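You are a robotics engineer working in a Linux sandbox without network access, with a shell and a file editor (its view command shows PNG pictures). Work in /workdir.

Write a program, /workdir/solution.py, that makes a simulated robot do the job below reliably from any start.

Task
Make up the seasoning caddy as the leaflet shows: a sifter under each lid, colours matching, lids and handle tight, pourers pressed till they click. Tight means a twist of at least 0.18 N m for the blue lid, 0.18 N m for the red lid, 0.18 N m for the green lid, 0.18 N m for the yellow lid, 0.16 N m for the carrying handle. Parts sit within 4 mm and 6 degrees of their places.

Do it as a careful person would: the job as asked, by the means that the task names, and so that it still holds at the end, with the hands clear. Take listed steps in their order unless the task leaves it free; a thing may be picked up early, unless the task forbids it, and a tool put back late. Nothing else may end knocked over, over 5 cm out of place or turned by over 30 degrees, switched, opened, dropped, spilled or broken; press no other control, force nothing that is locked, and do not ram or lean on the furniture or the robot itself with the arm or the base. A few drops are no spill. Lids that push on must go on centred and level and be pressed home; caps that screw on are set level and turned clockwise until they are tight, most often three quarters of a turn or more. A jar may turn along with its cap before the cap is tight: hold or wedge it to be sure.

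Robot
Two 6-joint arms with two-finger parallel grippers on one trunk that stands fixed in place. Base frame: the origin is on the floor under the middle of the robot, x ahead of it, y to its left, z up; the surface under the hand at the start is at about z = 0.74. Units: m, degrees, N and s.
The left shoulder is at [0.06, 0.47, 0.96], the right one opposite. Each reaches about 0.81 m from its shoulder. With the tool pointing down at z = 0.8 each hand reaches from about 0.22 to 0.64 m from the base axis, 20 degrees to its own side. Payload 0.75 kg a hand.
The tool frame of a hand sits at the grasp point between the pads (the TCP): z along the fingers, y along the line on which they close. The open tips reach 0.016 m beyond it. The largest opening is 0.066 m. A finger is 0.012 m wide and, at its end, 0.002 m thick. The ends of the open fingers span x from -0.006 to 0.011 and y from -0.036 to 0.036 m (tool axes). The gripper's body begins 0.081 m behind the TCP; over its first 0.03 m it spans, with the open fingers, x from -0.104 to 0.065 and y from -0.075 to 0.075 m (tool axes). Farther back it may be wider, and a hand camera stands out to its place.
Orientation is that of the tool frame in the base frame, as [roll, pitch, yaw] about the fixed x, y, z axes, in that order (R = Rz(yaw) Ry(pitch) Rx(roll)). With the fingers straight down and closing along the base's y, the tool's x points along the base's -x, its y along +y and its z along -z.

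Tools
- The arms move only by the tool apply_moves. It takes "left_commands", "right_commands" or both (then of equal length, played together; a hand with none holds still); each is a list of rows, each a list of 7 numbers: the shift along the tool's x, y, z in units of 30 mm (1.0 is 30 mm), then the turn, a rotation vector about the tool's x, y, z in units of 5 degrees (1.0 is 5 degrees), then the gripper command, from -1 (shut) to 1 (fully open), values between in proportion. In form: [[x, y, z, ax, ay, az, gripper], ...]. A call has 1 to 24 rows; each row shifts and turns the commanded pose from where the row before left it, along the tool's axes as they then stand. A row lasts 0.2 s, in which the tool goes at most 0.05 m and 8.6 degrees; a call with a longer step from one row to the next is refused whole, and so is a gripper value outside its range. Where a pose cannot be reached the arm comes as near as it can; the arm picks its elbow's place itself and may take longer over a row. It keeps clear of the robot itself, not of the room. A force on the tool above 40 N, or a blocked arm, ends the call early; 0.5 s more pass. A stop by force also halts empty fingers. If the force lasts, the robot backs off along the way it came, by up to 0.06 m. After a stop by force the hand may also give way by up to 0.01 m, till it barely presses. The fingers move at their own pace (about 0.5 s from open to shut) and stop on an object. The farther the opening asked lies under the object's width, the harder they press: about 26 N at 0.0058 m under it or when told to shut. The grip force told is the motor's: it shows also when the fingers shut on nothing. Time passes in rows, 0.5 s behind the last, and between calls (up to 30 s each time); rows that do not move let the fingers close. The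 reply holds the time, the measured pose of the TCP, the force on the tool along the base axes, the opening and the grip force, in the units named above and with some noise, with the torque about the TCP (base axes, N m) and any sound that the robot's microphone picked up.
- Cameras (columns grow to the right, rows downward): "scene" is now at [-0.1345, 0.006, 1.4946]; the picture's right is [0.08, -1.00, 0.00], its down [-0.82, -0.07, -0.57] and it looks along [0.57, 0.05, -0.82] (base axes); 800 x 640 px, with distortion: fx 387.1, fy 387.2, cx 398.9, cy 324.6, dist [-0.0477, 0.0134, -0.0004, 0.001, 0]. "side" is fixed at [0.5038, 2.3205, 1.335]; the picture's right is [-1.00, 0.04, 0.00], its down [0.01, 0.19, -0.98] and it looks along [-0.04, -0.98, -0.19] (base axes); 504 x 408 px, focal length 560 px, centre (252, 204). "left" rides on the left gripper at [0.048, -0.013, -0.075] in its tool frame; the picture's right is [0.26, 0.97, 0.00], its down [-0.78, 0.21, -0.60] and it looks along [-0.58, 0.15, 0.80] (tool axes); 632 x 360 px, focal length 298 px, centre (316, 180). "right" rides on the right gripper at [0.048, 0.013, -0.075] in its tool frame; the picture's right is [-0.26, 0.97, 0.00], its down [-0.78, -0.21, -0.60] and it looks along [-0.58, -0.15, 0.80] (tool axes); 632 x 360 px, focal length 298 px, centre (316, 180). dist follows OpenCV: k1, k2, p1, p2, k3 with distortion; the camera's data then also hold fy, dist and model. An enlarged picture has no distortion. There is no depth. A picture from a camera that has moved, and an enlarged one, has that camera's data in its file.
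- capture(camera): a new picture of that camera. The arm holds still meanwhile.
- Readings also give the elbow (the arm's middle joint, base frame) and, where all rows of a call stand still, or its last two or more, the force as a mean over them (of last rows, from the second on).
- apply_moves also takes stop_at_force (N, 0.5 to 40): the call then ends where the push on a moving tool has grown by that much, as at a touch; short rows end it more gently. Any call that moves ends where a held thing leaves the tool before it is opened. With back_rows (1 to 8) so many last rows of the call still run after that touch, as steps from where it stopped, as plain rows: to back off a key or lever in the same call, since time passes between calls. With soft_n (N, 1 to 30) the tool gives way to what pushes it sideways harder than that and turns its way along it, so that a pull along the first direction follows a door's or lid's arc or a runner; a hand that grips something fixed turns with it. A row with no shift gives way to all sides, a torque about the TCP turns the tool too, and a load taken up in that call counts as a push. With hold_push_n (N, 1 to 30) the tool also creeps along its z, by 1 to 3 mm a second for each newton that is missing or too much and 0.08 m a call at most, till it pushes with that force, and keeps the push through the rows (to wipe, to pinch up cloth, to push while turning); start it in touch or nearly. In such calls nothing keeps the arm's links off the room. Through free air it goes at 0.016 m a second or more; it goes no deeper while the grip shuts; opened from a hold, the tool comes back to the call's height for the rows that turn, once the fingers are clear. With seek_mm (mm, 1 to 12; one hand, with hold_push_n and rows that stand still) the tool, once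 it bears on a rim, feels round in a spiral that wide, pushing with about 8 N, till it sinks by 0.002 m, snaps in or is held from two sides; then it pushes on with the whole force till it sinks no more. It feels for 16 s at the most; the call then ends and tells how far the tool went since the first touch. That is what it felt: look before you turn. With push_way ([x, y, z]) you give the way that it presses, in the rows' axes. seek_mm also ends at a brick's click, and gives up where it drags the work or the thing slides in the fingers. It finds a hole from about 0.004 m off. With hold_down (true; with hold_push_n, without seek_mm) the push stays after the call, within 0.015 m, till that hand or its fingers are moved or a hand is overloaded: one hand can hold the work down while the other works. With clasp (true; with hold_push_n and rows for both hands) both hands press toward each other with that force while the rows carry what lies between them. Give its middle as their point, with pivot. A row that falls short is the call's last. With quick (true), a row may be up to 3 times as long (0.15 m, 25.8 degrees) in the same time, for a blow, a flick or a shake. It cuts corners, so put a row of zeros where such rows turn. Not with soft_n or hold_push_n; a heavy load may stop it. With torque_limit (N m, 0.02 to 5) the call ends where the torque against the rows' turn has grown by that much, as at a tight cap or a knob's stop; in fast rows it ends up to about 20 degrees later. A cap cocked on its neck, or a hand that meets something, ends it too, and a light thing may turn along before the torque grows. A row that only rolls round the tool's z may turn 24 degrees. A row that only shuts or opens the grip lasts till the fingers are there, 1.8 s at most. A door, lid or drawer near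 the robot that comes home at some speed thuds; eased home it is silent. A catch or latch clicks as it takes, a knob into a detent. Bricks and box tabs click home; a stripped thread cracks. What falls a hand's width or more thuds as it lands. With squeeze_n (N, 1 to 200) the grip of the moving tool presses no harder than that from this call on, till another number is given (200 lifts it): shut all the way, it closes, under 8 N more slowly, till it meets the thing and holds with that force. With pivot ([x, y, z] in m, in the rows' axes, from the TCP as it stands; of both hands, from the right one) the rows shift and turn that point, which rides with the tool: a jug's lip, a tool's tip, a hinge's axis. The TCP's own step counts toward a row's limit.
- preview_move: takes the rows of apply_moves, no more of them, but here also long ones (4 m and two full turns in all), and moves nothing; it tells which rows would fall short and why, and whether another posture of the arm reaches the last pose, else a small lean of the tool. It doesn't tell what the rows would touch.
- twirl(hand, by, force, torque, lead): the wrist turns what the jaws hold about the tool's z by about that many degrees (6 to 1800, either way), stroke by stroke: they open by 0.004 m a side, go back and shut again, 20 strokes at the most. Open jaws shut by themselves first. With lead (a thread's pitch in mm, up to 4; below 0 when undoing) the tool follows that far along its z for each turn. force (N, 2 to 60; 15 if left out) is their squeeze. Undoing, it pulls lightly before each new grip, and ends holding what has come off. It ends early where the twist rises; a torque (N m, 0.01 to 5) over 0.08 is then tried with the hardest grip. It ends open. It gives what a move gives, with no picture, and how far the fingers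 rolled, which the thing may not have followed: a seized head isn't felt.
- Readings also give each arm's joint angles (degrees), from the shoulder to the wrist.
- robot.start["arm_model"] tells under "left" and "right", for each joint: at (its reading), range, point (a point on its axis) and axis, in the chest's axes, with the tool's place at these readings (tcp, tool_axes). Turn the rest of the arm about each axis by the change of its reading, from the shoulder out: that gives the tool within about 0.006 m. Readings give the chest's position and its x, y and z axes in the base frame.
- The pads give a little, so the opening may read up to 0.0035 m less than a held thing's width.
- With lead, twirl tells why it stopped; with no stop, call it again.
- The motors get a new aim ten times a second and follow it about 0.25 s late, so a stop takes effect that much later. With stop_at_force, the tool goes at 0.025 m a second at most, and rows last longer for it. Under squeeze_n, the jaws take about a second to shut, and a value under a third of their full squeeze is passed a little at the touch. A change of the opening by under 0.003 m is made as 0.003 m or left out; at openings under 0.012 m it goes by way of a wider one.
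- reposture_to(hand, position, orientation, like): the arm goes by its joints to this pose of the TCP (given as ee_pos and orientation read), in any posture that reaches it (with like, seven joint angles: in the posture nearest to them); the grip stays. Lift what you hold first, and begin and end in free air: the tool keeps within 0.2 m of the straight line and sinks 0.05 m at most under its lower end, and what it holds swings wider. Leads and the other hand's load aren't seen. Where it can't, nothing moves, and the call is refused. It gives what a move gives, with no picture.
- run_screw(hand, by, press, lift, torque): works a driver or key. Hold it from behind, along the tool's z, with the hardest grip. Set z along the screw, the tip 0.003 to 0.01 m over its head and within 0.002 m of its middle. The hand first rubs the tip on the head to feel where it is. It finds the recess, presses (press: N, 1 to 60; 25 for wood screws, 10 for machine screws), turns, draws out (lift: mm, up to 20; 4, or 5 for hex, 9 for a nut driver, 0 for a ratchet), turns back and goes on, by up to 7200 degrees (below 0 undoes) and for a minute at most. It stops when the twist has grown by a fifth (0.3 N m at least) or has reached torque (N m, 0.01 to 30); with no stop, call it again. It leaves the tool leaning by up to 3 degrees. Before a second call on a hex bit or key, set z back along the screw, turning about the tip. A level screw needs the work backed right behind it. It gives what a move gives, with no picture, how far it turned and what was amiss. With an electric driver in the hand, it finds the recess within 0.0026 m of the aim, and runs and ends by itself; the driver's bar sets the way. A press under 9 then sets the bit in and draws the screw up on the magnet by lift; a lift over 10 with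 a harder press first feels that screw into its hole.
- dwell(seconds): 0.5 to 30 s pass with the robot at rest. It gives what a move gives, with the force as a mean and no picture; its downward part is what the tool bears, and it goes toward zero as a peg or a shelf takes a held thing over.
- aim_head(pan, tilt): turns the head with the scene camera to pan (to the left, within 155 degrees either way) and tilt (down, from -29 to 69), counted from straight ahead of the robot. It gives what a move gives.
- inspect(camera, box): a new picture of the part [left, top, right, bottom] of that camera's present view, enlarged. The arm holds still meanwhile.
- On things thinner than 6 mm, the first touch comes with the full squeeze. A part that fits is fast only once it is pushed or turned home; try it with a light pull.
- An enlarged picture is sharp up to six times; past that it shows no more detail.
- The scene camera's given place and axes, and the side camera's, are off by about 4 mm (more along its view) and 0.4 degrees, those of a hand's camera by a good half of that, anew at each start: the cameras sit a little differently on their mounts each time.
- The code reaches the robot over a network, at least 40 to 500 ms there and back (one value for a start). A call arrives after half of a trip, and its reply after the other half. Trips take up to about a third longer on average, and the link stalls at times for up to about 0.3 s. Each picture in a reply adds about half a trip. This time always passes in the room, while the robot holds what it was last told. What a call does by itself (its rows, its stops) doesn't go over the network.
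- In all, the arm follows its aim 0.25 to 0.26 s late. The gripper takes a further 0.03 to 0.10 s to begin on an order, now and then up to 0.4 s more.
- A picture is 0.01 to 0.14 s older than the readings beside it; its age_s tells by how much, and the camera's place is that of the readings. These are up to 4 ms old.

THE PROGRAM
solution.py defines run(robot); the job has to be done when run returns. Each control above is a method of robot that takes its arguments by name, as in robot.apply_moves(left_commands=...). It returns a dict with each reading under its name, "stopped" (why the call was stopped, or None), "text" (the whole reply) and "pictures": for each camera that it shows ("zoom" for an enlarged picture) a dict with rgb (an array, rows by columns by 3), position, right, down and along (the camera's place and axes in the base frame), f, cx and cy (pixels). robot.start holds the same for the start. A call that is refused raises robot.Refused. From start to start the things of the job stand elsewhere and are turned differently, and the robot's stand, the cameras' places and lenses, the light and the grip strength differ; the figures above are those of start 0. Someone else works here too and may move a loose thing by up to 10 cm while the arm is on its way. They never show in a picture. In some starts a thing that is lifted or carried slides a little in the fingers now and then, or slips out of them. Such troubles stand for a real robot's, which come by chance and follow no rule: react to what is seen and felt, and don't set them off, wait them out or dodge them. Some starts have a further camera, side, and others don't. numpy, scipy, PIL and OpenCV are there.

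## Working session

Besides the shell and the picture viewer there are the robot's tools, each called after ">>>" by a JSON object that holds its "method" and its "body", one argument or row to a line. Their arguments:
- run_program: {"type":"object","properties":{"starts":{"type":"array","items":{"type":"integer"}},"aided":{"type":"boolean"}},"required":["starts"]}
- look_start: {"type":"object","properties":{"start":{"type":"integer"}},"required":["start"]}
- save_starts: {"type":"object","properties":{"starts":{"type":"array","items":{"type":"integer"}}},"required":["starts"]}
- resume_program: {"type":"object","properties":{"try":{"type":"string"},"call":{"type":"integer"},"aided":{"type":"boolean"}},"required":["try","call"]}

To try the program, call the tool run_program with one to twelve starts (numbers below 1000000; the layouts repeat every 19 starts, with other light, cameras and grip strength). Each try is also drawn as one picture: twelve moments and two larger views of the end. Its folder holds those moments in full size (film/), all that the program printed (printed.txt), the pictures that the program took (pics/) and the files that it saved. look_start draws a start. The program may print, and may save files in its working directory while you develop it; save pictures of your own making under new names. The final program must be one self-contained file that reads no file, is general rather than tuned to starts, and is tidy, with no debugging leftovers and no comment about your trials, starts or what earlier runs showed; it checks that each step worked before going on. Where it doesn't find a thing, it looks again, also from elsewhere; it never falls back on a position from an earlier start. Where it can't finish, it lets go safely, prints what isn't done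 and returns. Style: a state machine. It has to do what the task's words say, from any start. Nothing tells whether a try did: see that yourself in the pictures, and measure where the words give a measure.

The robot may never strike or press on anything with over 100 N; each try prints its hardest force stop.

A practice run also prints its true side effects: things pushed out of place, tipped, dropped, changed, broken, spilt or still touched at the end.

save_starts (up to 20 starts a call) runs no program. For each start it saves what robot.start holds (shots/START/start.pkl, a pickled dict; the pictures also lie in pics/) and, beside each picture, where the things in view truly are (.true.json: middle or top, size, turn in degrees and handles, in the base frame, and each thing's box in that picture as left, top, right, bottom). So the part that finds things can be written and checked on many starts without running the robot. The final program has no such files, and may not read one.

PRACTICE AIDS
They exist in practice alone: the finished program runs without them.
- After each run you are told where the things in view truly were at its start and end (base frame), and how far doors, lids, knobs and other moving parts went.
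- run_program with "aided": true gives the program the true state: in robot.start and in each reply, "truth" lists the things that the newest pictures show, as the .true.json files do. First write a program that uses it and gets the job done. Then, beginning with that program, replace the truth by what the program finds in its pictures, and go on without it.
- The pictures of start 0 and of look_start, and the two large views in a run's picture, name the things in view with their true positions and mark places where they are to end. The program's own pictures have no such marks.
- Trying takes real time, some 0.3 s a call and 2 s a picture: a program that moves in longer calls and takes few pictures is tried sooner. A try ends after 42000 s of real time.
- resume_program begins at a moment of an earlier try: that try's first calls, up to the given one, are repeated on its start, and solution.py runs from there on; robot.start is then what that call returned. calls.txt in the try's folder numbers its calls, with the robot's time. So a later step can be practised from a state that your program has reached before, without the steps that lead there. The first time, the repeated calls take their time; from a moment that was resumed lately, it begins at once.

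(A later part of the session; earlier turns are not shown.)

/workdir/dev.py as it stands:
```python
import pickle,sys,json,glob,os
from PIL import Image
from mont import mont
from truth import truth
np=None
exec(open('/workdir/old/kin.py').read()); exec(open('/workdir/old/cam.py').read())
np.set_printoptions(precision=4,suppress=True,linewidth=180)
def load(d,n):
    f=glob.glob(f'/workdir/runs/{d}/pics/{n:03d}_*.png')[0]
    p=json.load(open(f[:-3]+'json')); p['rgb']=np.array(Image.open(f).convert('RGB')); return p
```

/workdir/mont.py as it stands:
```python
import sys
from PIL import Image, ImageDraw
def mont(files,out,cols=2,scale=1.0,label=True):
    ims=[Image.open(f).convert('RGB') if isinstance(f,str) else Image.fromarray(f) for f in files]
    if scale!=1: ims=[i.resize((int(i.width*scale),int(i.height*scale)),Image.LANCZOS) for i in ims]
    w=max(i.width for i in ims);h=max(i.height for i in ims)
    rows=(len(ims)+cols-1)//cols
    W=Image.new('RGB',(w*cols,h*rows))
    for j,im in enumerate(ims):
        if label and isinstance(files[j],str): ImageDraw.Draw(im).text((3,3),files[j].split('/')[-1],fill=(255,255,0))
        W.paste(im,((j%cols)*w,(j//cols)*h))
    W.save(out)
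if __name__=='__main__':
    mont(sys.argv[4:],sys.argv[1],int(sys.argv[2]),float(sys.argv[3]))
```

```bash
cd /workdir && cat src/80_job.py
```

```text
# ---------------------------------------------------------------- the job

PITCH = {"lid": 0.003, "handle": 0.00125}
# In N m: the twist that counts as tight, and what at least is allowed for the friction in the wrist.
TIGHT, LEAST_IDLE_TWIST = 0.18, 0.15
# Downward pushes in N: to seat a part, to keep a jar from turning along, and to make a pourer click.
SEATING_PUSH = 4.0
SCREW_PUSHES = (9.0, 13.0)
PRESS_PUSHES = (0, 6, 12, 16, 19, 22, 24, 26, 28, 30, 32)
# Where a part is tried again when it has met the rim of its seat.
RETRY_OFFSETS = [np.zeros(3), np.zeros(3), *(0.0013 * heading(np.array([0, 180, 90, 270]) * DEG))]
# How far above its home a cap that has come tight may seem to stand; higher up, it has jammed on its thread.
HOME_TOLERANCE = 0.003
# How many failures, and how many moves of its part to another spot, a step may take.
ATTEMPTS, RELAYS = 10, 20


class Job:
    """The state machine. Each state is a method that does its work and returns the next state."""

    def __init__(self, robot):
        self.robot = robot
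        self.hands = [Hand(robot, side) for side in SIDES]
        self.eye = Eye(robot)
        self.world = None
        self.steps = list(ASSEMBLY)
        self.done = set()
        self.overview = self.source = self.stance = self.seen_near = None
        self.slides = self.searches = self.relays = 0
        self.failures, self.reviews = Counter(), Counter()
        self.shaken = False

    def run(self, state):
        while state:
            try:
                state = state()
            except (Trouble, ValueError, self.robot.Refused) as trouble:
                # A ValueError comes from a fit to a picture that shows nothing to fit to.
                print(f"{self.doing()}: {trouble}")
                state = self.recover

    def doing(self):
        return step_name(*self.steps[0]) if self.steps else "clearing the hands"

    # -- moves that mind the room

    def other(self, hand):
        return self.hands[hand is self.hands[0]]

    def carrier(self):
        return next(hand for hand in self.hands if hand.held)

    def upper_first(self):
        return sorted(self.hands, key=lambda hand: -hand.pose()[0][2])

    def travel(self, hand, q, opening=None):
        """Takes a hand over everything to these joint readings."""
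        hand.opening = opening or hand.opening
        other = self.other(hand)
        route = None if q is None else plan_route(hand, Relief(self.world), hand.q, q, max(hand.opening, hand.width),
                                                  other.points(other.q, other.width))
        if route is None:
            raise Trouble(f"no free way for the {hand.name} hand")
        hand.run([q for a, b in itertools.pairwise(route) for q in joint_steps(a, b)])

    def hover(self, stance, point, height):
        """Takes the open hand at least this high over a stance, and returns its view of a point there."""
        self.travel(stance.hand, viewpoint(Relief(self.world), stance, point, height), OPEN)
        return stance.hand.look()

    def descend(self, stance, p, R, height):
        """Takes a hand to this height over a pose near a stance, and straight down to that pose."""
        hand = stance.hand
        q = hand.solve(p, R, stance.q)
        self.travel(hand, q if q is None else raised(hand, q, p[2] + height), None if hand.held else stance.opening)
        hand.move(p + 0.02 * UP, R)
        hand.settle(p, R)

    def reach(self, stance, part):
        """Takes the open hand down round a part that lies a little off where a stance expects it."""
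        self.descend(stance, grasp_point(part, stance.grasp, stance.R), stance.R, clearance(part, stance))

    def park(self, *hands):
        for hand in hands or self.upper_first():
            if not hand.parked():
                self.travel(hand, hand.rest)
                hand.restart(hand.rest)

    # -- looks at the caddy

    def see_caddy(self, hand, view):
        """Brings the caddy's pose up to date from a hand's view. Returns whether it has stayed where it was."""
        last, other = self.world.caddy, self.other(hand)
        covering = ([hand.carried()] if hand.held else []) + ([] if other.parked() else [other])
        if not follow_caddy(self.world, view, covering):
            raise Trouble(f"the {hand.name} camera does not make out the caddy")
        return norm(self.world.caddy.p - last.p) + 0.15 * abs(wrap(self.world.caddy.yaw - last.yaw)) < 0.008

    def see_work(self, hand):
        """Looks at the part in a hand and at its seat. Returns whether both have stayed where they were."""
        view = hand.look()
        steady = [hand.see_load(view), self.see_caddy(hand, view)]
        follow_stack(self.world, view.without([hand.carried()]), self.steps[0][1])
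        return all(steady)

    def see_seated(self, stance):
        """Hovers over a stance, and returns the part of the present step as the camera sees it on its seat; or None."""
        part, site = self.steps[0]
        top, seat = self.world.on_caddy(part.kind, site), SEATS[part.kind]
        view = self.hover(stance, top.mark, clearance(top, stance))
        if not self.see_caddy(stance.hand, view):
            raise Trouble("the caddy has moved")
        view = view.without(self.world.before(top, view.p))
        fits = [fit_part(view, self.world.seat(part, site, height), np.diag([0.0015, 0.0015, 0.003]),
                         np.diag([1, 1, 0]) * DEG, (0.004, 0.003, 0.002, 0.001, 0.001))
                for height in np.arange(seat.home, seat.rest + 0.007, 0.003)]
        found = max(fits, key=lambda fit: fit.plainness(view) - 5 * abs(fit.p[2] - top.p[2]))
        if found.match(view) > SEATED[part.kind]:
            return found
        # A lid may also hang cocked on the jar's neck.
        neck = level_grid(top.p[:2] - 0.015, top.p[:2] + 0.015, top.p[2], 0.003).reshape(-1, 3)
        cocked = part.kind == "lid" and find_resting(view, Fallen(part.kind, part.colour), neck)
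        return cocked if cocked and cocked.shows_in(view) else None

    def sight_top(self, stance):
        """Hovers over a stance, and returns the part of the present step upright where the camera sees it."""
        top = self.see_seated(stance)
        if top is None or top.fallen:
            raise Trouble("it is not seen on its seat")
        top = top.pointing(UP)
        self.world.fit(top, self.steps[0][1])
        return top

    def to_go(self, part):
        """How far the part of the present step stands above its home."""
        return part.p[2] - self.world.caddy.site(self.steps[0][1], SEATS[part.kind].home)[2]

    # -- states: getting ready

    def set_up(self):
        """Takes stock of the table, and calibrates each hand on the caddy."""
        for hand in self.hands:
            hand.swing(hand.rest)
            hand.restart(hand.rest)
        world = self.eye.first_survey()
        self.eye.survey(world, SIDES)
        for hand in self.hands:
            hand.calibrate(world.caddy)
        self.world = world
        return self.survey

    def survey(self):
        self.park()
        sides = SIDES if self.world.missing else [USUAL_SIDE[part.kind] for part, _ in self.steps[:1]]
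        self.overview = self.eye.survey(self.world, sides)
        return self.review

    def review(self):
        """Goes back to a part on the caddy that no longer seems to stand as it was left."""
        for site in filter(self.world.stack, SITES):
            top, seen = self.world.stack(site)[-1], see_stack(self.world, self.overview, site)
            aslant = seen and seen[0].axis[2] < np.cos(8 * DEG)
            if aslant or not seen and not self.reviews[top.kind, site]:
                self.reviews[top.kind, site] += 1
                if self.doing() != step_name(top, site):
                    self.steps.insert(0, (top, site))
                return self.straighten if aslant else self.check
        return self.slide if self.steps else self.finish

    def straighten(self):
        """Sets a part that has been pushed aslant upright in its well again, with all that is on it."""
        part, site = self.steps[0]
        print(f"{self.doing()}: it stands aslant")
        if self.reviews[part.kind, site] > ATTEMPTS:
            return self.give_up
        stack, relief = see_stack(self.world, self.overview, site), self.at_site()
        base = stack[0]
        seated, turn = base.posed(self.world.caddy.site(site, 0)), between(base.axis, UP)
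        options = [stance for stance in plan_pick(self.hands, relief, base, GRIPS[base.kind])
                   if abs(stance.R[2, 1]) < 0.12
                   and stance_at(stance.hand, relief, seated, stance.grasp, turn @ stance.R, 0.04, stance.q)]
        if not options:
            raise Trouble("no hand can set it straight")
        stance = options[0]
        hand, R, height = stance.hand, turn @ stance.R, clearance(stack[-1], stance)
        self.descend(stance, stance.p, stance.R, height)
        hand.close_on(width_at(base, stance.grasp.height))
        # Lifted, and drawn a little the way it leans, its foot comes off the rim.
        for shift in (0.009 * base.axis, 0 * UP):
            hand.move(grasp_point(seated, stance.grasp, R) + shift, R, step=0.004, free=False)
        hand.release(stance.opening)
        hand.rise(height)
        return self.survey

    def slide(self):
        """Draws the caddy to where both hands can work on it."""
        part, site = self.steps[0]
        path = plan_slide(self.world) if self.slides < 8 else None
        hand, pinch, count = plan_pinch(self.world, self.hands, path) if path else (None, None, 0)
        if hand is None:
            return self.check if (part.kind, site) in self.world.fitted else self.fetch
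        self.slides += 1
        wall = pinch[0]
        p, R = pinch_pose(path[0], *pinch)
        stance = Stance(0, hand, None, p, R, hand.solve(p, R), wall.width + 0.016)
        if not self.see_caddy(hand, self.hover(stance, p, 0.04)):
            raise Trouble("the caddy has moved")
        self.descend(stance, *pinch_pose(self.world.caddy, *pinch), 0.04)
        hand.close_on(wall.width)
        hand.run(hand.path([pinch_pose(caddy, *pinch) for caddy in path[1:count]]), free=False)
        hand.release(stance.opening)
        self.world.caddy = path[count - 1]
        hand.rise(0.04)
        return self.survey

    # -- states: bringing a part

    def candidates(self):
        """The loose parts that would do for the present step."""
        wanted = self.steps[0][0]
        return [part for part in self.world.loose if (part.kind, part.colour) == (wanted.kind, wanted.colour)]

    def target(self):
        part, site = self.steps[0]
        return self.world.seat(part, site, SEATS[part.kind].rest)

    def search(self):
        """Looks all over the table for a part that has not been seen standing, and that may have fallen."""
        part = self.steps[0][0]
        for view, spot, reach in self.search_views():
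            for wanted in (part, Fallen(part.kind, part.colour)):
                find_missing(self.world, view, [wanted], spot, reach)
                if self.candidates():
                    self.park()
                    return self.fetch
        self.world.doubtful = []
        raise Trouble("it is nowhere to be seen")

    def search_views(self):
        """Views with the spot and the reach to search in each: every other time the scene camera's, then the hands'."""
        self.searches += 1
        if self.searches % 2:
            yield from ((view, spot, 0.25) for view, spot in self.eye.areas(self.world, SIDES).values())
        for hand in self.hands:
            for spot, q in plan_lookouts(self.world, hand, (self.searches % 3 - 1) * 60 * DEG):
                self.travel(hand, q, OPEN)
                yield hand.look(), spot, 0.16
            self.park()

    def fetch(self):
        """Picks the part up so that the same hand can seat it."""
        if not self.candidates():
            return self.search
        site = self.steps[0][1]
        under = self.world.stack(site)
        if self.shaken and under and all(norm((part.p - under[-1].p)[:2]) > 0.035 for part in self.candidates()):
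            # After a failure, what the part goes on is checked once more.
            self.steps.insert(0, (under[-1], site))
            return self.check
        plans = [(plan_transfer(self.hands, Relief(self.world, [part]), part, self.target(), GRIPS[part.kind]), part)
                 for part in self.candidates() if not part.fallen]
        plans = [(*plan, part) for plan, part in plans if plan]
        if not plans:
            return self.relay
        _, stance, _, part = min(plans, key=lambda plan: plan[0])
        return self.place if self.pick(part, stance) else self.fetch

    def relay(self):
        """Moves the part to a spot from which a hand can seat it; stands it up again if it has fallen."""
        self.relays += 1
        if self.relays > RELAYS:
            return self.give_up
        for nudge, part in itertools.product((0, 0.006, 0.012), self.candidates()):
            relief = Relief(self.world, [part])
            relief.pare(part.middle, nudge)
            plan = plan_relay(self.world, self.hands, relief, part, self.target())
            if plan:
                _, pick, drop, spot = plan
                if not self.pick(part, pick):
                    return self.fetch
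                if part.fallen:
                    pick.hand.see_load(pick.hand.look())
                self.set_down(drop, spot)
                return self.survey
        # What no hand can take may be a look-alike, so the next search passes it over.
        print(f"{self.doing()}: no hand can bring it")
        self.world.doubtful += self.candidates()
        self.world.loose = [part for part in self.world.loose if part not in self.world.doubtful]
        self.park()
        return self.search

    def pick(self, part, stance):
        """Takes a part up. False if, seen from near by, it lies so differently that it needs a new plan."""
        hand = stance.hand
        self.park(self.other(hand))
        view = self.hover(stance, part.mark, clearance(part, stance))
        self.world.loose.remove(part)
        doubt = 1.0 if any(part.kind in step for step in self.failures) else SURE[part.kind]
        found = refind(self.world, view, part, 0.009, doubt)
        if found is None:
            self.world.doubtful += [part] if self.shaken else []
            raise Trouble(f"the {hand.name} camera does not see it where it was")
        if angle_between(part.axis, found.axis) > (25 if part is self.seen_near else 8) * DEG:
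            self.world.loose.append(found)
            if part is self.seen_near:
                raise Trouble("two looks at it do not agree")
            self.seen_near = found
            return False
        stance = stance._replace(R=between(part.axis, found.axis) @ stance.R)
        self.reach(stance, found)
        p = grasp_point(found, stance.grasp, stance.R)
        if hand.pose()[0][2] > p[2] + 0.002:
            # A fingertip stands on a tray's rim, and comes off it as the fingers draw in.
            hand.grip(width_at(part, stance.grasp.height) + 0.002)
            hand.settle(p, stance.R)
        hand.take(found, stance.grasp)
        self.source = found
        hand.rise(0.04)
        hand.check_load()
        return True

    def set_down(self, stance, part):
        """Sets what a hand holds down in the pose of this part, and lets go."""
        hand = stance.hand
        self.descend(stance, *hand.placing(part.p, stance.R, part.axis), 0.035)
        hand.release(stance.opening)
        self.world.loose.append(Laid(part.kind, part.colour, part.p, part.axis) if part.fallen else part)
        hand.rise(clearance(part, stance))

    def put_away(self, hand):
        """Sets what a hand holds down on a bare spot near by, or else where it came from."""
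        relief = Relief(self.world)
        spots = itertools.islice(free_spots(self.world, relief, hand.held, (hand.pose()[0] + self.source.p) / 2), 40)
        # If the part has slid in them, the fingertips may just touch the floor.
        options = [(stance, spot) for spot in [*spots, self.source]
                   for stance in stances(hand, relief, spot.shifted(0.003 * UP), hand.grasp, 0.035)[:1]]
        if not options:
            raise Trouble(f"the {hand.name} hand finds no place for the {hand.held}")
        self.set_down(*min(options, key=lambda option: option[0].cost))

    def place(self):
        """Sets the held part into its seat and lets go. Where it meets the rim, it is lifted and tried again."""
        hand, (part, site) = self.carrier(), self.steps[0]
        steepest = (max(map(abs, GRIPS[part.kind].angles)) + 8) * DEG
        # An arm that meets the rim slides away from its shoulder, so it aims a little short.
        aim = -0.0005 * heading(bearing(self.target().p - hand.shoulder))
        for offset in RETRY_OFFSETS:
            stance = self.line_up(hand)
            if self.insert(hand, stance.R, aim + offset):
                break
            if angle_between(hand.held.axis, -UP) > steepest:
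                raise Trouble("it has turned too far in the fingers")
            lean = hand.carried().axis * [1, 1, 0]
            if part.kind in ("sifter", "lid") and norm(lean) > 4 * DEG:
                # The side that has been pushed up has to come out over the neck.
                aim = aim - 0.001 * unit(lean)
        else:
            raise Trouble("it does not go into its seat")
        seated = hand.carried()
        hand.release(stance.opening)
        self.world.fit(part.posed(at_height(seated.mark, self.target().p[2])), site)
        hand.rise(clearance(seated, stance))
        self.stance = stance
        return self.check

    def over_seat(self, hand, near, height, offset=0):
        """The tool pose nearest to the axes `near` that holds the part upright at this height in or over its seat."""
        return hand.placing(self.world.seat(*self.steps[0], height).p + offset, near)

    def line_up(self, hand):
        """Holds the part just over its seat, and returns the stance in which to lower it."""
        entry = SEATS[hand.held.kind].entry
        for _ in range(5):
            options = stances(hand, Relief(self.world), self.target(), hand.grasp, 0.03)
            if not options:
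                raise Trouble(f"the {hand.name} hand cannot reach its seat")
            stance = min(options, key=lambda stance: stance.cost + 0.2 * norm(stance.q - hand.q))
            self.travel(hand, hand.solve(*self.over_seat(hand, stance.R, entry + 0.016), stance.q))
            if self.see_work(hand):
                hand.move(*self.over_seat(hand, stance.R, entry + 0.008))
                if self.see_work(hand):
                    return stance
        raise Trouble("things keep moving")

    def insert(self, hand, near, offset):
        """Lowers the held part into its seat. If it does not go in, lifts it again and returns False."""
        seat = SEATS[hand.held.kind]

        def pose(height):
            return self.over_seat(hand, near, height, offset)

        def is_down():
            part = hand.carried()
            off = part.p - self.target().p
            return off[2] < 0.4 * (seat.entry - seat.rest) and norm(off[:2]) < 0.007 and part.axis[2] > np.cos(8 * DEG)

        hand.settle(*pose(seat.entry + 0.004))
        above = pose(seat.entry + 0.014)
        hand.move(*pose(seat.rest - 0.002), step=0.005, free=False)
        if not is_down():
            hand.move(*pose(seat.rest - 0.002), force=-SEATING_PUSH * UP, free=False)
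        hand.ease()
        view = hand.look()
        if hand.held.kind == "holder":
            # The rim of its well would pass for its foot.
            view.hide(np.vstack(self.target().rings(0.016)[:2]), 5)
        hand.see_load(view)
        if is_down():
            return True
        hand.move(*above, free=False)
        return False

    def check(self):
        """Looks whether the part sits in its seat, if need be from several sides."""
        part, site = self.steps[0]
        found = None
        for stance in itertools.islice(self.viewing_stances(), 3):
            self.park(self.other(stance.hand))
            found, target = self.see_seated(stance) or found, self.target()
            if found and norm((found.p - target.p)[:2]) < 0.003 and found.p[2] < target.p[2] + 0.003 \
                    and found.axis[2] > np.cos(5 * DEG):
                self.world.fit(part.posed(at_height(found.p, min(found.p[2], target.p[2]))), site)
                self.world.align(site, found.mark)
                fasten = {"lid": self.screw, "handle": self.screw, "pourer": self.press}.get(part.kind)
                return fasten if fasten and (part.kind, site) not in self.done else self.step_done
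        del self.world.fitted[part.kind, site]
        self.done.discard((part.kind, site))
        self.world.loose += [found] if found else []
        raise Trouble("it does not sit in its seat")

    def viewing_stances(self):
        """The stance that set the part in, if the hand is still there; then others, each unlike those before."""
        part, site = self.steps[0]
        used = [self.stance] if self.stance and not self.stance.hand.parked() else []
        yield from used
        for stance in plan_pick(self.hands, self.at_site(), self.world.on_caddy(part.kind, site), GRIPS[part.kind]):
            if not any(alike(stance.R, other.R) for other in used):
                used.append(stance)
                yield stance

    # -- states: fastening a part

    def at_site(self):
        """The relief without the parts at the present step's site."""
        return Relief(self.world, [key for key in self.world.fitted if key[1] == self.steps[0][1]])

    def screw(self):
        """Runs a lid or the handle down its thread. The handle comes tight so, as the caddy holds against it."""
        part, site = self.steps[0]
        run = plan_stroke(self.hands, self.at_site(), self.world.on_caddy(part.kind, site))
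        if run is None:
            raise Trouble("no hand can turn it")
        self.park(self.other(run[0].hand))
        cap = self.sight_top(run[0])
        for push in SCREW_PUSHES:
            tight = self.turn(run, cap, push, feel=part.kind == "handle")
            cap = self.sight_top(run[0])
            if part.kind == "lid" and self.to_go(cap) < 0.002:
                break
            if tight and self.to_go(cap) < HOME_TOLERANCE:
                return self.step_done
        if part.kind == "handle":
            raise Trouble("it does not come tight")
        return self.tighten

    def tighten(self):
        """One hand holds a jar while the other twists its lid tight."""
        site = self.steps[0][1]
        jar, lid = self.world.on_caddy("jar", site), self.world.on_caddy("lid", site)
        plan = plan_tightening(self.hands, self.at_site(), jar, lid)
        if plan is None:
            raise Trouble("the hands cannot both reach it")
        _, hold, run = plan
        holder, turner = hold.hand, run[0].hand
        self.park(turner)
        self.reach(hold, jar.posed(at_height(self.sight_top(hold).p, jar.p[2])))
        holder.close_on(width_at(jar, hold.grasp.height))
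        holding = holder.q
        tight = self.turn(run, self.sight_top(run[0]), SEATING_PUSH, feel=True)
        self.park(turner)
        holder.run([holding], free=False)
        holder.release(hold.opening)
        holder.rise(clearance(lid, hold))
        if not tight or self.to_go(self.sight_top(hold)) > HOME_TOLERANCE:
            raise Trouble("it does not come tight")
        return self.step_done

    def turn(self, run, cap, push, feel):
        """Turns a cap home, stroke by stroke, and takes the hand off. With feel, returns whether it came tight."""
        hand = run[0].hand
        self.reach(run[0], cap.shifted(STROKE_LIFT))
        hand.run(hand.round(run[1:5], cap.shifted(STROKE_LIFT)))
        limit = max(hand.twist(), LEAST_IDLE_TWIST) + TIGHT if feel else None
        sinking, over = PITCH[cap.kind] * swept(run) / (2 * np.pi), 0
        for _ in np.arange(0, max(self.to_go(cap), 0) + (0.0015 if feel else 0.0005), sinking):
            over += hand.stroke(run, cap, push, limit)
            cap = cap.shifted(-np.clip(self.to_go(cap), 0, sinking) * UP)
            if over >= 2:
                break
        self.world.fit(cap, self.steps[0][1])
        hand.rise(clearance(cap, run[0]))
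        return over >= 2

    def press(self):
        """Presses a pourer by its collar, with a fingertip on each side of its spout, till it clicks."""
        if any(hand.heard_click for hand in self.hands):
            return self.step_done
        part, site = self.steps[0]
        options = plan_pick(self.hands, self.at_site(), self.world.on_caddy(part.kind, site), PRESS)
        if not options:
            raise Trouble("no hand can press it")
        stance = options[0]
        hand, R = stance.hand, stance.R
        self.park(self.other(hand))
        pourer = self.sight_top(stance)
        # Leaning fingers bear with a corner of their tips.
        p = grasp_point(pourer, stance.grasp, R) - 0.004 * min(stance.grasp.angle / (15 * DEG), 1) * R[:, 0]
        self.descend(stance._replace(opening=0.014), p + 0.004 * UP, R, 0.035)
        for push in PRESS_PUSHES:
            hand.run(hand.path([(p, R)]), force=-push * UP, free=False)
            if hand.heard_click:
                break
        hand.move(p + 0.01 * UP, R, free=False)
        hand.rise(0.025)
        if not hand.heard_click:
            raise Trouble("it does not click")
        self.sight_top(stance)
        return self.step_done

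    def step_done(self):
        print(f"{self.doing()}: done")
        part, site = self.steps.pop(0)
        self.done.add((part.kind, site))
        self.searches, self.relays, self.shaken, self.world.doubtful = 0, 0, False, []
        for hand in self.hands:
            hand.mishaps, hand.heard_click = [], False
        return self.survey

    # -- states: trouble, and the end

    def recover(self):
        """Takes the hands off the work after a failure, and puts back what they hold."""
        self.failures[self.doing()] += 1
        failures, self.shaken = self.failures[self.doing()], True
        if failures > ATTEMPTS + 2:
            return self.give_up
        for hand in self.upper_first() if self.world else []:
            if hand.held and not hand.has_load():
                if norm((hand.carried().p - self.target().p)[:2]) < 0.02:
                    # It may have dropped into its seat, which is checked next.
                    self.world.fit(self.target(), self.steps[0][1])
                hand.held = None
            if not hand.parked():
                hand.mishaps.append(hand.pose()[1])
                hand.withdraw()
            if hand.held:
                self.put_away(hand)
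            self.park(hand)
            hand.restart(hand.rest)
        if failures >= ATTEMPTS:
            return self.give_up
        return self.survey if self.world else self.set_up

    def give_up(self):
        """Lowers whatever a hand still holds onto what lies under it, lets go, and tells what is left."""
        for hand in self.hands:
            with contextlib.suppress(Trouble, self.robot.Refused):
                if hand.held:
                    points = hand.points(hand.q, hand.width)
                    room = np.min(points[:, 2] - Relief(self.world).under(points, 0.002))
                    hand.move(hand.pose()[0] - room * UP, step=0.012)
                    hand.held = None
                if not hand.parked():
                    hand.withdraw()
        print("Not done:", ", ".join(step_name(*step) for step in self.steps) or "clearing the hands")

    def finish(self):
        print("The caddy is made up.")


def run(robot):
    job = Job(robot)
    job.run(job.set_up)
```

```bash
cd /workdir && for s in 101 105 128; do echo == $s; grep -v END runs/076_start$s/dev.log | tail -32 | cut -c1-200; done; ls runs/076_start101 | grep stack
```

```text
== 101
[961 1713s] checkpoint place holder 224MB
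[963 1718s]   load holder shift [-0.24  0.08  0.21] axis [ 0.27 -0.38 -0.1 ] clar 0.69 w 28.2 ang 20 TRUE-est [0.1 0.1 0.2] tilt 0/1 True
[963 1718s]        REL holder l -1.1 -0.0
[965 1719s]   load holder shift [0.01 0.01 0.  ] axis [-0.   -0.01  0.  ] clar 0.67 w 28.2 ang 20 TRUE-est [0.2 0.1 0.7] tilt 1/0 True
[965 1719s]        REL holder l -1.0 0.0
[968 1722s]     ease Fz 3.4 twists []
[970 1723s]   load holder shift [-0.07  0.23  0.04] axis [ 0.04 -0.21 -0.01] clar 0.76 w 28.2 ang 20 TRUE-est [ 0.7 -0.4  0.7] tilt 0/0 True
[974 1726s]   seated holder l20 [-0.97 -1.04 -0.34] [-0.39  0.11] plain 0.68 TRUE-est [ 0.2 -0.6 -0.2] tilt 0/0
[979 1734s]   caddy scene True [-0.06 -0.08 -0.01] [429.85  83.65  -0.16]
[979 1734s] checkpoint fetch handle 224MB
[982 1744s]   refind handle [ 0.63 -0.19 -0.34] turn 0 plain 0.71 
[988 1750s] checkpoint place handle 224MB
[991 1759s]   load handle shift [-0.68  0.23 -0.48] axis [ 0.04 -0.1   0.11] clar 0.64 w 32.5 ang -70  True
[993 1761s]   load handle shift [-0.02  0.05 -0.1 ] axis [ 0.01 -0.02  0.04] clar 0.63 w 32.5 ang -70  True
[999 1767s]     ease Fz 5.4 twists []
[1001 1767s]   load handle shift [-1.48  0.94 -4.8 ] axis [ 0.68 -0.4   2.  ] clar 0.69 w 32.5 ang -70  True
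[1005 1772s]   seated handle r-70 [0.01 0.36 0.22] [0.02 0.13] plain 0.66 
[1005 1772s] checkpoint screw handle 224MB
[1011 1790s]   seated handle l0 [0.16 0.28 0.32] [0.19 0.  ] plain 0.59 
[1011 1790s]   turn left tilt 0 x45 open 50 to go 5.3 9.0
[1038 1820s]     ease Fz 12.3 twists [0.08 0.12 0.11 0.13 0.11 0.08 0.08 0.13 0.14 0.15 0.14 0.12 0.15 0.11 0.08 0.11 0.11]
[1064 1856s]     ease Fz 12.0 twists [0.14 0.11 0.14 0.08 0.14 0.1  0.15 0.14 0.11 0.14 0.11 0.11 0.1  0.12 0.13 0.12]
[1086 1890s]     ease Fz 7.6 twists [0.13 0.08 0.09 0.08 0.09 0.13 0.1  0.17 0.13 0.08 0.16 0.12 0.12 0.11 0.1  0.11]
[1110 1924s]     ease Fz 4.6 twists [0.1  0.09 0.06 0.1  0.09 0.08 0.12 0.13 0.1  0.08 0.08 0.11 0.08 0.12 0.14 0.1 ]
[1123 1947s]     ease Fz 7.3 twists [0.09 0.05 0.11 0.12 0.13 0.37 0.7 ]
[1129 1958s]   seated handle l0 [ 0.69  0.48 -4.64] [0.21 0.02] plain 0.60 
[1133 1968s]   caddy scene True [ 0.44  0.11 -0.14] [430.29  83.77  -0.31]
[1133 1968s]   STACK steel None
[1136 1976s]   seated holder l40 [-1.1  -0.44 -0.33] [ 0.02 -0.26] plain 0.55 TRUE-est [ 0.6 -0.9 -0.2] tilt 0/0
[1140 1985s]   caddy scene True [-0. -0. -0.] [430.29  83.76  -0.31]
[1140 1985s]   STACK steel None
[1140 1985s] checkpoint finish clearing the hands 224MB
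== 105
[939 1730s]        REL holder l -0.3 1.2
[943 1734s]     ease Fz 5.9 twists []
[945 1735s]   load holder shift [-0.27  0.25  0.17] axis [ 0.15 -0.22 -0.05] clar 0.77 w 28.3 ang 20 TRUE-est [-5.3 -9.  -0.1] tilt 0/1 True
[949 1739s]   seated holder l20 [0.83 0.26 0.94] [-0.33  0.33] plain 0.70 TRUE-est [-4.6 -9.2 -1.4] tilt 0/0
[954 1747s]   caddy scene True [-0. -0. -0.] [396.13  84.58 352.52]
[954 1747s] checkpoint fetch handle 221MB
[954 1747s] checkpoint relay handle 221MB
[957 1759s]   refind handle [4.82 1.62 0.1 ] turn 5 plain 0.53 
[972 1780s]   caddy scene True [ 0.01 -0.01 -0.  ] [396.14  84.58 352.51]
[972 1780s] checkpoint fetch handle 221MB
[975 1789s]   refind handle [ 3.42  0.21 -2.9 ] turn 0 plain 0.75 
[981 1795s] checkpoint place handle 221MB
[984 1803s]   load handle shift [-0.51 -1.14 -0.  ] axis [-0.04  0.71 -0.1 ] clar 0.62 w 32.4 ang -70  True
[986 1804s]   load handle shift [-0.06  0.06 -0.04] axis [ 0.01 -0.03  0.03] clar 0.62 w 32.4 ang -70  True
[988 1807s]     ease Fz 3.5 twists []
[990 1808s]   load handle shift [-0.4   0.28 -1.05] axis [ 0.16 -0.12  0.45] clar 0.61 w 32.4 ang -70  True
[994 1812s]   seated handle r-70 [-0.25  0.55 -0.34] [ 0.31 -0.32] plain 0.64 
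[994 1812s] checkpoint screw handle 221MB
[1000 1830s]   seated handle l0 [-0.59 -0.04  0.18] [-0.02  0.  ] plain 0.54 
[1000 1830s]   turn left tilt 0 x45 open 50 to go 5.2 9.0
[1023 1858s]     ease Fz 4.4 twists [0.07 0.1  0.09 0.13 0.11 0.11 0.12 0.12 0.13 0.1  0.09 0.1  0.14 0.09 0.11 0.14 0.12]
[1045 1891s]     ease Fz 10.0 twists [0.15 0.1  0.13 0.15 0.09 0.15 0.12 0.1  0.09 0.13 0.12 0.13 0.12 0.11 0.08 0.14]
[1067 1924s]     ease Fz 9.4 twists [0.13 0.1  0.11 0.11 0.17 0.06 0.12 0.13 0.14 0.07 0.13 0.14 0.16 0.12 0.14 0.13]
[1089 1957s]     ease Fz 9.0 twists [0.13 0.13 0.09 0.17 0.09 0.15 0.12 0.13 0.09 0.09 0.13 0.1  0.12 0.16 0.1  0.14]
[1102 1980s]     ease Fz 9.1 twists [0.15 0.12 0.12 0.13 0.32 0.56 0.62]
[1108 1991s]   seated handle l0 [-1.07  0.43 -4.83] [ 0.09 -0.01] plain 0.57 
[1112 2000s]   caddy scene True [-1.24 -1.59  0.17] [394.9   82.98 352.68]
[1112 2000s]   STACK steel None
[1115 2010s]   seated holder l40 [ 1.14  1.12 -0.88] [ 0.28 -0.06] plain 0.58 TRUE-est [-4.9 -8.4  0.4] tilt 0/0
[1119 2018s]   caddy scene True [0.   0.01 0.  ] [394.9   82.99 352.68]
[1119 2018s]   STACK steel None
[1119 2018s] checkpoint finish clearing the hands 221MB
== 128
[920 1812s] checkpoint place holder 220MB
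[922 1816s]   load holder shift [-0.41  0.25 -0.49] axis [ 0.26 -0.07 -0.09] clar 0.62 w 28.5 ang 20 TRUE-est [-9.  -6.8 -0.1] tilt 0/0 True
[922 1816s]        REL holder l -1.0 0.1
[924 1818s]   load holder shift [ 0.01 -0.02 -0.08] axis [ 0.06 -0.02 -0.02] clar 0.63 w 28.5 ang 20 TRUE-est [-8.9 -6.6  0.1] tilt 1/0 True
[924 1818s]        REL holder l -1.0 0.3
[927 1822s]     ease Fz 5.8 twists []
[929 1823s]   load holder shift [ 0.   -0.01 -0.04] axis [ 0.    0.04 -0.  ] clar 0.69 w 28.5 ang 20 TRUE-est [-8.7 -6.6  0.6] tilt 0/0 True
[933 1827s]   seated holder l20 [-0.22 -0.67 -0.01] [-0.25  0.16] plain 0.64 TRUE-est [-8.5 -6.6 -0.5] tilt 0/0
[938 1836s]   caddy scene True [-0.04  0.02  0.01] [436.53  87.96 351.57]
[938 1836s] checkpoint fetch handle 220MB
[941 1848s]   refind handle [ 1.74 -0.16 -2.24] turn 1 plain 0.77 
[947 1856s] checkpoint place handle 220MB
[950 1864s]   load handle shift [-0.33  1.    0.92] axis [-0.18 -0.37 -0.3 ] clar 0.55 w 32.9 ang -60  True
[952 1866s]   load handle shift [-0.08 -0.05 -0.13] axis [0.03 0.02 0.05] clar 0.55 w 32.9 ang -60  True
[956 1871s]     ease Fz 4.7 twists []
[958 1872s]   load handle shift [-0.35 -0.51 -0.63] axis [0.18 0.24 0.3 ] clar 0.54 w 32.5 ang -60  True
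[962 1877s]   seated handle l-60 [0.01 0.61 0.1 ] [-0.1  -0.08] plain 0.58 
[962 1877s] checkpoint screw handle 220MB
[966 1892s]   seated handle l0 [-0.53  0.55  0.28] [-0.07 -0.06] plain 0.54 
[966 1892s]   turn left tilt 0 x45 open 50 to go 5.3 9.0
[990 1925s]     ease Fz 6.8 twists [0.1  0.19 0.15 0.2  0.13 0.15 0.17 0.23 0.14 0.15 0.12 0.15 0.14 0.17 0.14 0.15 0.18]
[1014 1964s]     ease Fz 12.5 twists [0.15 0.16 0.15 0.16 0.18 0.2  0.14 0.2  0.13 0.18 0.19 0.2  0.21 0.15 0.17 0.13]
[1036 1999s]     ease Fz 7.6 twists [0.14 0.15 0.11 0.16 0.19 0.17 0.16 0.16 0.11 0.15 0.14 0.17 0.15 0.13 0.13 0.14]
[1060 2038s]     ease Fz 10.0 twists [0.1  0.12 0.17 0.16 0.1  0.13 0.18 0.11 0.16 0.14 0.16 0.15 0.16 0.17 0.17 0.17]
[1073 2063s]     ease Fz 10.8 twists [0.18 0.16 0.15 0.16 0.39 0.4 ]
[1079 2074s]   seated handle l0 [ 1.19 -2.25 -4.35] [-0.82  1.2 ] plain 0.56 
[1083 2083s]   caddy scene True [-1.16 -1.29 -0.08] [435.36  86.67 351.49]
[1083 2083s]   STACK steel None
[1086 2093s]   seated holder l40 [ 0.3   0.84 -0.29] [-0.14 -0.04] plain 0.59 TRUE-est [-8.  -5.7  0.8] tilt 0/0
[1090 2103s]   caddy scene True [-0.  0.  0.] [435.36  86.67 351.49]
[1090 2103s]   STACK steel None
[1090 2103s] checkpoint finish clearing the hands 220MB
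v_1133_stack.jpg
v_1140_stack.jpg
```

```bash
cd /workdir && cat tmp/m.py; cat exp/dev.py | head -220; ls runs/076_start10[15] runs/076_start128 | grep stack; python3 tmp/m.py tmp/b.png 076_start101:1133_stack 076_start105:1112_stack 076_start128:1083_stack
```

```text
import sys
from PIL import Image, ImageDraw
out=sys.argv[1]; fs=sys.argv[2:]
W,H=632,400; c=3; r=-(-len(fs)//c); S=Image.new('RGB',(W*c,H*r))
for k,f in enumerate(fs):
    run,name=f.split(':'); i=Image.open(f'runs/{run}/pics/{name}.png').convert('RGB'); i.thumbnail((W,H)); ImageDraw.Draw(i).text((4,4),f,fill=(255,255,0)); S.paste(i,(W*(k%c),H*(k//c)))
S.save(out)
import pickle, time, sys, types, os, glob
from PIL import Image
np.set_printoptions(precision=2,suppress=True,linewidth=200)
class Proxy:
    def __init__(s,robot): s.attach(robot); s.n=0; s.start=dict(robot.start); s.t=0
    def attach(s,robot): s.__dict__['robot']=robot; s.Refused=robot.Refused
    def __getstate__(s): return dict(n=s.n,t=s.t,start={k:v for k,v in s.start.items() if k!='pictures'})
    def __setstate__(s,d): s.__dict__.update(d)
    def __getattr__(s,name):
        f=getattr(s.__dict__['robot'],name)
        def call(**k):
            s.n+=1; r=f(**k); s.last=r; s.t=r.get('t',s.t)
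            odd=[l for l in r['text'].split('\n') if l and not l.startswith(('left','right','t:','chest','head','truth','mean','stops so far'))] if name in('apply_moves','dwell') else []
            if odd: log('TEXT',str(odd)[:300])
            return r
        return call
def _register():
    m=types.ModuleType(__name__); m.__dict__.update(globals()); sys.modules[__name__]=m
_LOG=open('dev.log','a') if 'runs' in os.getcwd() else sys.stdout
JOB=[None]
def log(*a): print('[%d %.0fs]'%(JOB[0].robot.n,JOB[0].robot.t) if JOB[0] else '',*a,file=_LOG,flush=True)
def checkpoint(job,name=''):
    _register(); keep=[h.sightings for h in job.hands]
    for h in job.hands: h.sightings=[]
    ov=job.__dict__.get('overview'); job.overview=None; wide=job.eye.wide; job.eye.wide=copy.copy(wide or job); job.eye.wide.rgb=job.eye.wide.hidden=job.eye.wide.raw=None; pickle.dump(job,open(f'ck_{job.robot.n}.pkl','wb')); job.eye.wide=wide; job.overview=ov; log('checkpoint',name,'%dMB'%(__import__('resource').getrusage(0).ru_maxrss//1024))
    for h,k in zip(job.hands,keep): h.sightings=k
def restore(robot,run,n):
    _register(); job=pickle.load(open(glob.glob(f'/workdir/runs/{run}*/ck_{n}.pkl')[0],'rb')); job.robot.attach(robot); JOB[0]=job
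    job.__dict__.setdefault('done',{(p.kind,s) for p,s in ASSEMBLY[:len(ASSEMBLY)-len(job.steps)]}); job.__dict__.setdefault('reviews',Counter()); job.__dict__.setdefault('shaken',False); job.world.__dict__.setdefault('doubtful',[])
    return job
def dump(name,obj):
    _register(); pickle.dump(obj,open(name+'.pkl','wb'))
def truth_now(job,*names):
    T=job.robot.capture(camera='scene').get('truth') or []
    for t in T:
        if any(n in t['name'] for n in names): log('   truth',t['name'],t['centre'],t['yaw'],t['tilt'])
def shot(tag,v,*parts):
    im=np.ascontiguousarray(np.clip(v.rgb*(1-.35*v.hidden[...,None]),0,255).astype(np.uint8))
    for p in parts:
        for g in p.edges(v.p):
            for u in v.project(g[0]):
                if np.all(np.abs(u)<5000): cv2.circle(im,(int(round(u[0])),int(round(u[1]))),1,(255,0,255),-1)
    cv2.putText(im,'%d %s'%(JOB[0].robot.n,tag),(5,20),0,.6,(255,255,0),2)
    Image.fromarray(im).save('v_%04d_%s.jpg'%(JOB[0].robot.n,tag),quality=88)
def keep(tag,v,**k):
    v2=copy.copy(v); gain=v.rgb.reshape(-1,3).sum(0)/v.raw.reshape(-1,3).sum(0); v2.rgb=None; v2.hidden=np.packbits(v.hidden>0); v2.raw=cv2.imencode('.png',v.raw)[1]
    dump('k_%04d_%s'%(JOB[0].robot.n,tag),dict(view=v2,gain=gain,**k))
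def _wrap(owner,name,after):
    if 'runs' not in os.getcwd(): return
    f=owner[name] if isinstance(owner,dict) else getattr(owner,name)
    def g(*a,**k):
        before=after(None,*a,pre=True)
        try: r=f(*a,**k)
        except Trouble as e: after(e,*a,pre=before); raise
        after(r,*a,pre=before); return r
    g.__name__=name
    if isinstance(owner,dict): owner[name]=g
    else: setattr(owner,name,g)
NAMES={'jar':dict(blue='salt',red='chilli',green='pepper',yellow='cumin'),'cruet':dict(black='soy',orange='vinegar')}
def true_off(part):
    T=JOB[0].robot.last.get('truth') or []
    T=[t for t in T if part.kind in t['name'] and norm(t['centre']-part.middle)<.04]
    if not T: return ''
    t=min(T,key=lambda t:norm(t['centre']-part.middle)); return 'TRUE-est %s tilt %s/%.0f'%(np.round((t['centre']-part.middle)*1e3,1),t['tilt'],np.arccos(part.axis[2])/DEG)+(' %s %s'%(t.get('size'),t.get('foot_top_z')) if part.kind=='handle' else '')
def _see_load(r,h,v,pre):
    if pre is True:
        if 'runs' in os.getcwd(): keep('load',v,held=h.held,pose=h.pose(),grasp=h.grasp,width=h.width)
        return h.held
    log('  load',h.held,'shift',(h.held.p-pre.p)*1e3,'axis',(h.held.axis-pre.axis)/DEG,'clar %.2f'%h.carried().clarity(v),'w %.1f'%(h.width*1e3),'ang %.0f'%(h.grasp.angle/DEG),true_off(h.carried()),'' if r is True else r); shot('load',v,h.carried())
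def _refind(r,w,v,part,*a,pre):
    if pre is True: return 0
    if v.size[0]==632:
        log('  refind',part,*((((r.middle-part.middle)*1e3),'turn %.0f'%(angle_between(r.axis,part.axis)/DEG),'plain %.2f'%r.plainness(v.without(w.before(r,v.p))),true_off(r)) if r else ('NONE',))); shot('refind',v,r or part)
    elif r is None: log('  scene lost',part,part.p)
def _follow(r,w,v,*a,pre):
    if pre is True: return w.caddy
    d=(w.caddy.state-pre.state)*[1e3,1e3,1/DEG]
    if not r or np.abs(d).max()>1 or v.size[0]!=632: log('  caddy','hand' if v.size[0]==632 else 'scene',r,d,w.caddy.state*[1e3,1e3,1/DEG])
    if not r: shot('nocaddy',v.without([*w.parts(),*(a[0] if a else [])]),w.caddy)
LASTVIEW=[None]
_look0=Hand.look
def _look(h): LASTVIEW[0]=_look0(h); return LASTVIEW[0]
Hand.look=_look
def _seated(r,job,st,pre):
    if pre is True: return 0
    part=job.target(); v=LASTVIEW[0]; ok=isinstance(r,Part)
    log('  seated',part,st.hand.name[0]+'%.0f'%(st.grasp.angle/DEG),*(((r.p-part.p)*1e3,r.axis[:2]/DEG,'plain %.2f'%r.plainness(v.without(job.world.before(r,v.p))),true_off(r)) if ok else (r,))); shot('seated',v,r if ok else part)
def _move(r,h,p,*a,pre):
    if pre is True: return 0
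    if VERBOSE: log('    move',h.name,'err',(h.pose()[0]-p)*1e3,'F',h.force,('foot z %.1f'%((h.carried().p[2]-TOP+WELL_DEPTH)*1e3)) if h.held else '')
VERBOSE=True
_wrap(Hand,'see_load',_see_load); _wrap(globals(),'refind',_refind); _wrap(globals(),'follow_caddy',_follow); _wrap(Job,'see_seated',_seated); _wrap(Hand,'move',_move)
def _work(r,job,h,pre):
    site=job.steps[0][1]; st=job.world.stack(site)
    if pre is True: return st[0].into(job.world.caddy.p,job.world.caddy.R).p if st else 0
    T=job.robot.last.get('truth') or []; w=job.world; load=h.held and h.carried()
    near=lambda p:[np.array(t['centre']) for t in T if p.kind in t['name'] and norm(t['centre']-p.middle)<.03]
    msg='stack moved %s'%np.round((st[0].into(w.caddy.p,w.caddy.R).p-pre)[:2]*1e3,1) if st else ''
    cad=[t for t in T if 'caddy' in t['name'] and 'handle' not in t['name']]
    if load and near(load):
        if st and near(st[0]): base=near(st[0])[0]-st[0].middle
        elif cad and not st:
            yaw=w.caddy.yaw+wrap(2*(cad[0]['yaw']*DEG-w.caddy.yaw))/2; base=Caddy(*cad[0]['centre'][:2],yaw).site(site,0)-w.caddy.site(site,0)
        else: base=None
        if base is not None:
            e=(near(load)[0]-load.middle-base)*1e3; R=h.pose()[1]; y=unit(R[:,1]*[1,1,0]); msg+=' REL %s %s %.1f %.1f'%(load.kind,h.name[0],e@np.cross(y,UP),e@y)
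    if msg: log('     ',msg)
_wrap(Job,'see_work',_work)
def drive(job,state,until=lambda job,state:False):
    while state and not until(job,state):
        name=state.__name__
        if name in('fetch','place','screw','press','tighten','recover','finish','relay','search'): checkpoint(job,name+' '+job.doing())
        t0=time.process_time()
        try: state=state()
        except (Trouble,job.robot.Refused) as trouble:
            log('TROUBLE',name,job.doing(),trouble); print(f'{job.doing()}: {trouble}'); state=job.recover
    return state
def begin(robot):
    job=Job(Proxy(robot)); JOB[0]=job; return job
def only(job,*keys): job.steps=[(p,s) for p,s in ASSEMBLY if (p.kind,s) in keys or p.kind in keys]
_follow0=Arm.follow
def _follow_logged(self,qs,force=(0,0,0),torque=(0,0,0),free=True,**k):
    q0,aim0,play=self.q.copy(),self.aim.copy(),self.play.copy()
    r=_follow0(self,qs,force,torque,free,**k)
    if 'runs' in os.getcwd():
        with open('follow.pkl','ab') as f: pickle.dump(dict(n=self.robot.n,hand=self.name,q0=q0,aim0=aim0,play=play,qs=np.array(qs),q=self.q,aim=self.aim,free=free,force=force,held=self.held and self.held.kind,F=self.force,T=self.torque,stop=r),f)
    return r
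Arm.follow=_follow_logged

def _stack(r,w,v,site,pre):
    if pre is True: return 0
    if not r or r[0].axis[2]<.99: log('  STACK',site,r and (r[-1].middle*1e3,r[-1].axis)); shot('stack',v,(r or w.stack(site))[-1])
if 'see_stack' in globals(): _wrap(globals(),'see_stack',_stack)
v_1133_stack.jpg
v_1140_stack.jpg
v_1112_stack.jpg
v_1119_stack.jpg
v_1083_stack.jpg
v_1090_stack.jpgTraceback (most recent call last):
  File "/workdir/tmp/m.py", line 6, in <module>
    run,name=f.split(':'); i=Image.open(f'runs/{run}/pics/{name}.png').convert('RGB'); i.thumbnail((W,H)); ImageDraw.Draw(i).text((4,4),f,fill=(255,255,0)); S.paste(i,(W*(k%c),H*(k//c)))
                             ~~~~~~~~~~^^^^^^^^^^^^^^^^^^^^^^^^^^^^^^^
    fp = builtins.open(filename, "rb")
FileNotFoundError: [Errno 2] No such file or directory: 'runs/076_start101/pics/1133_stack.png'
```

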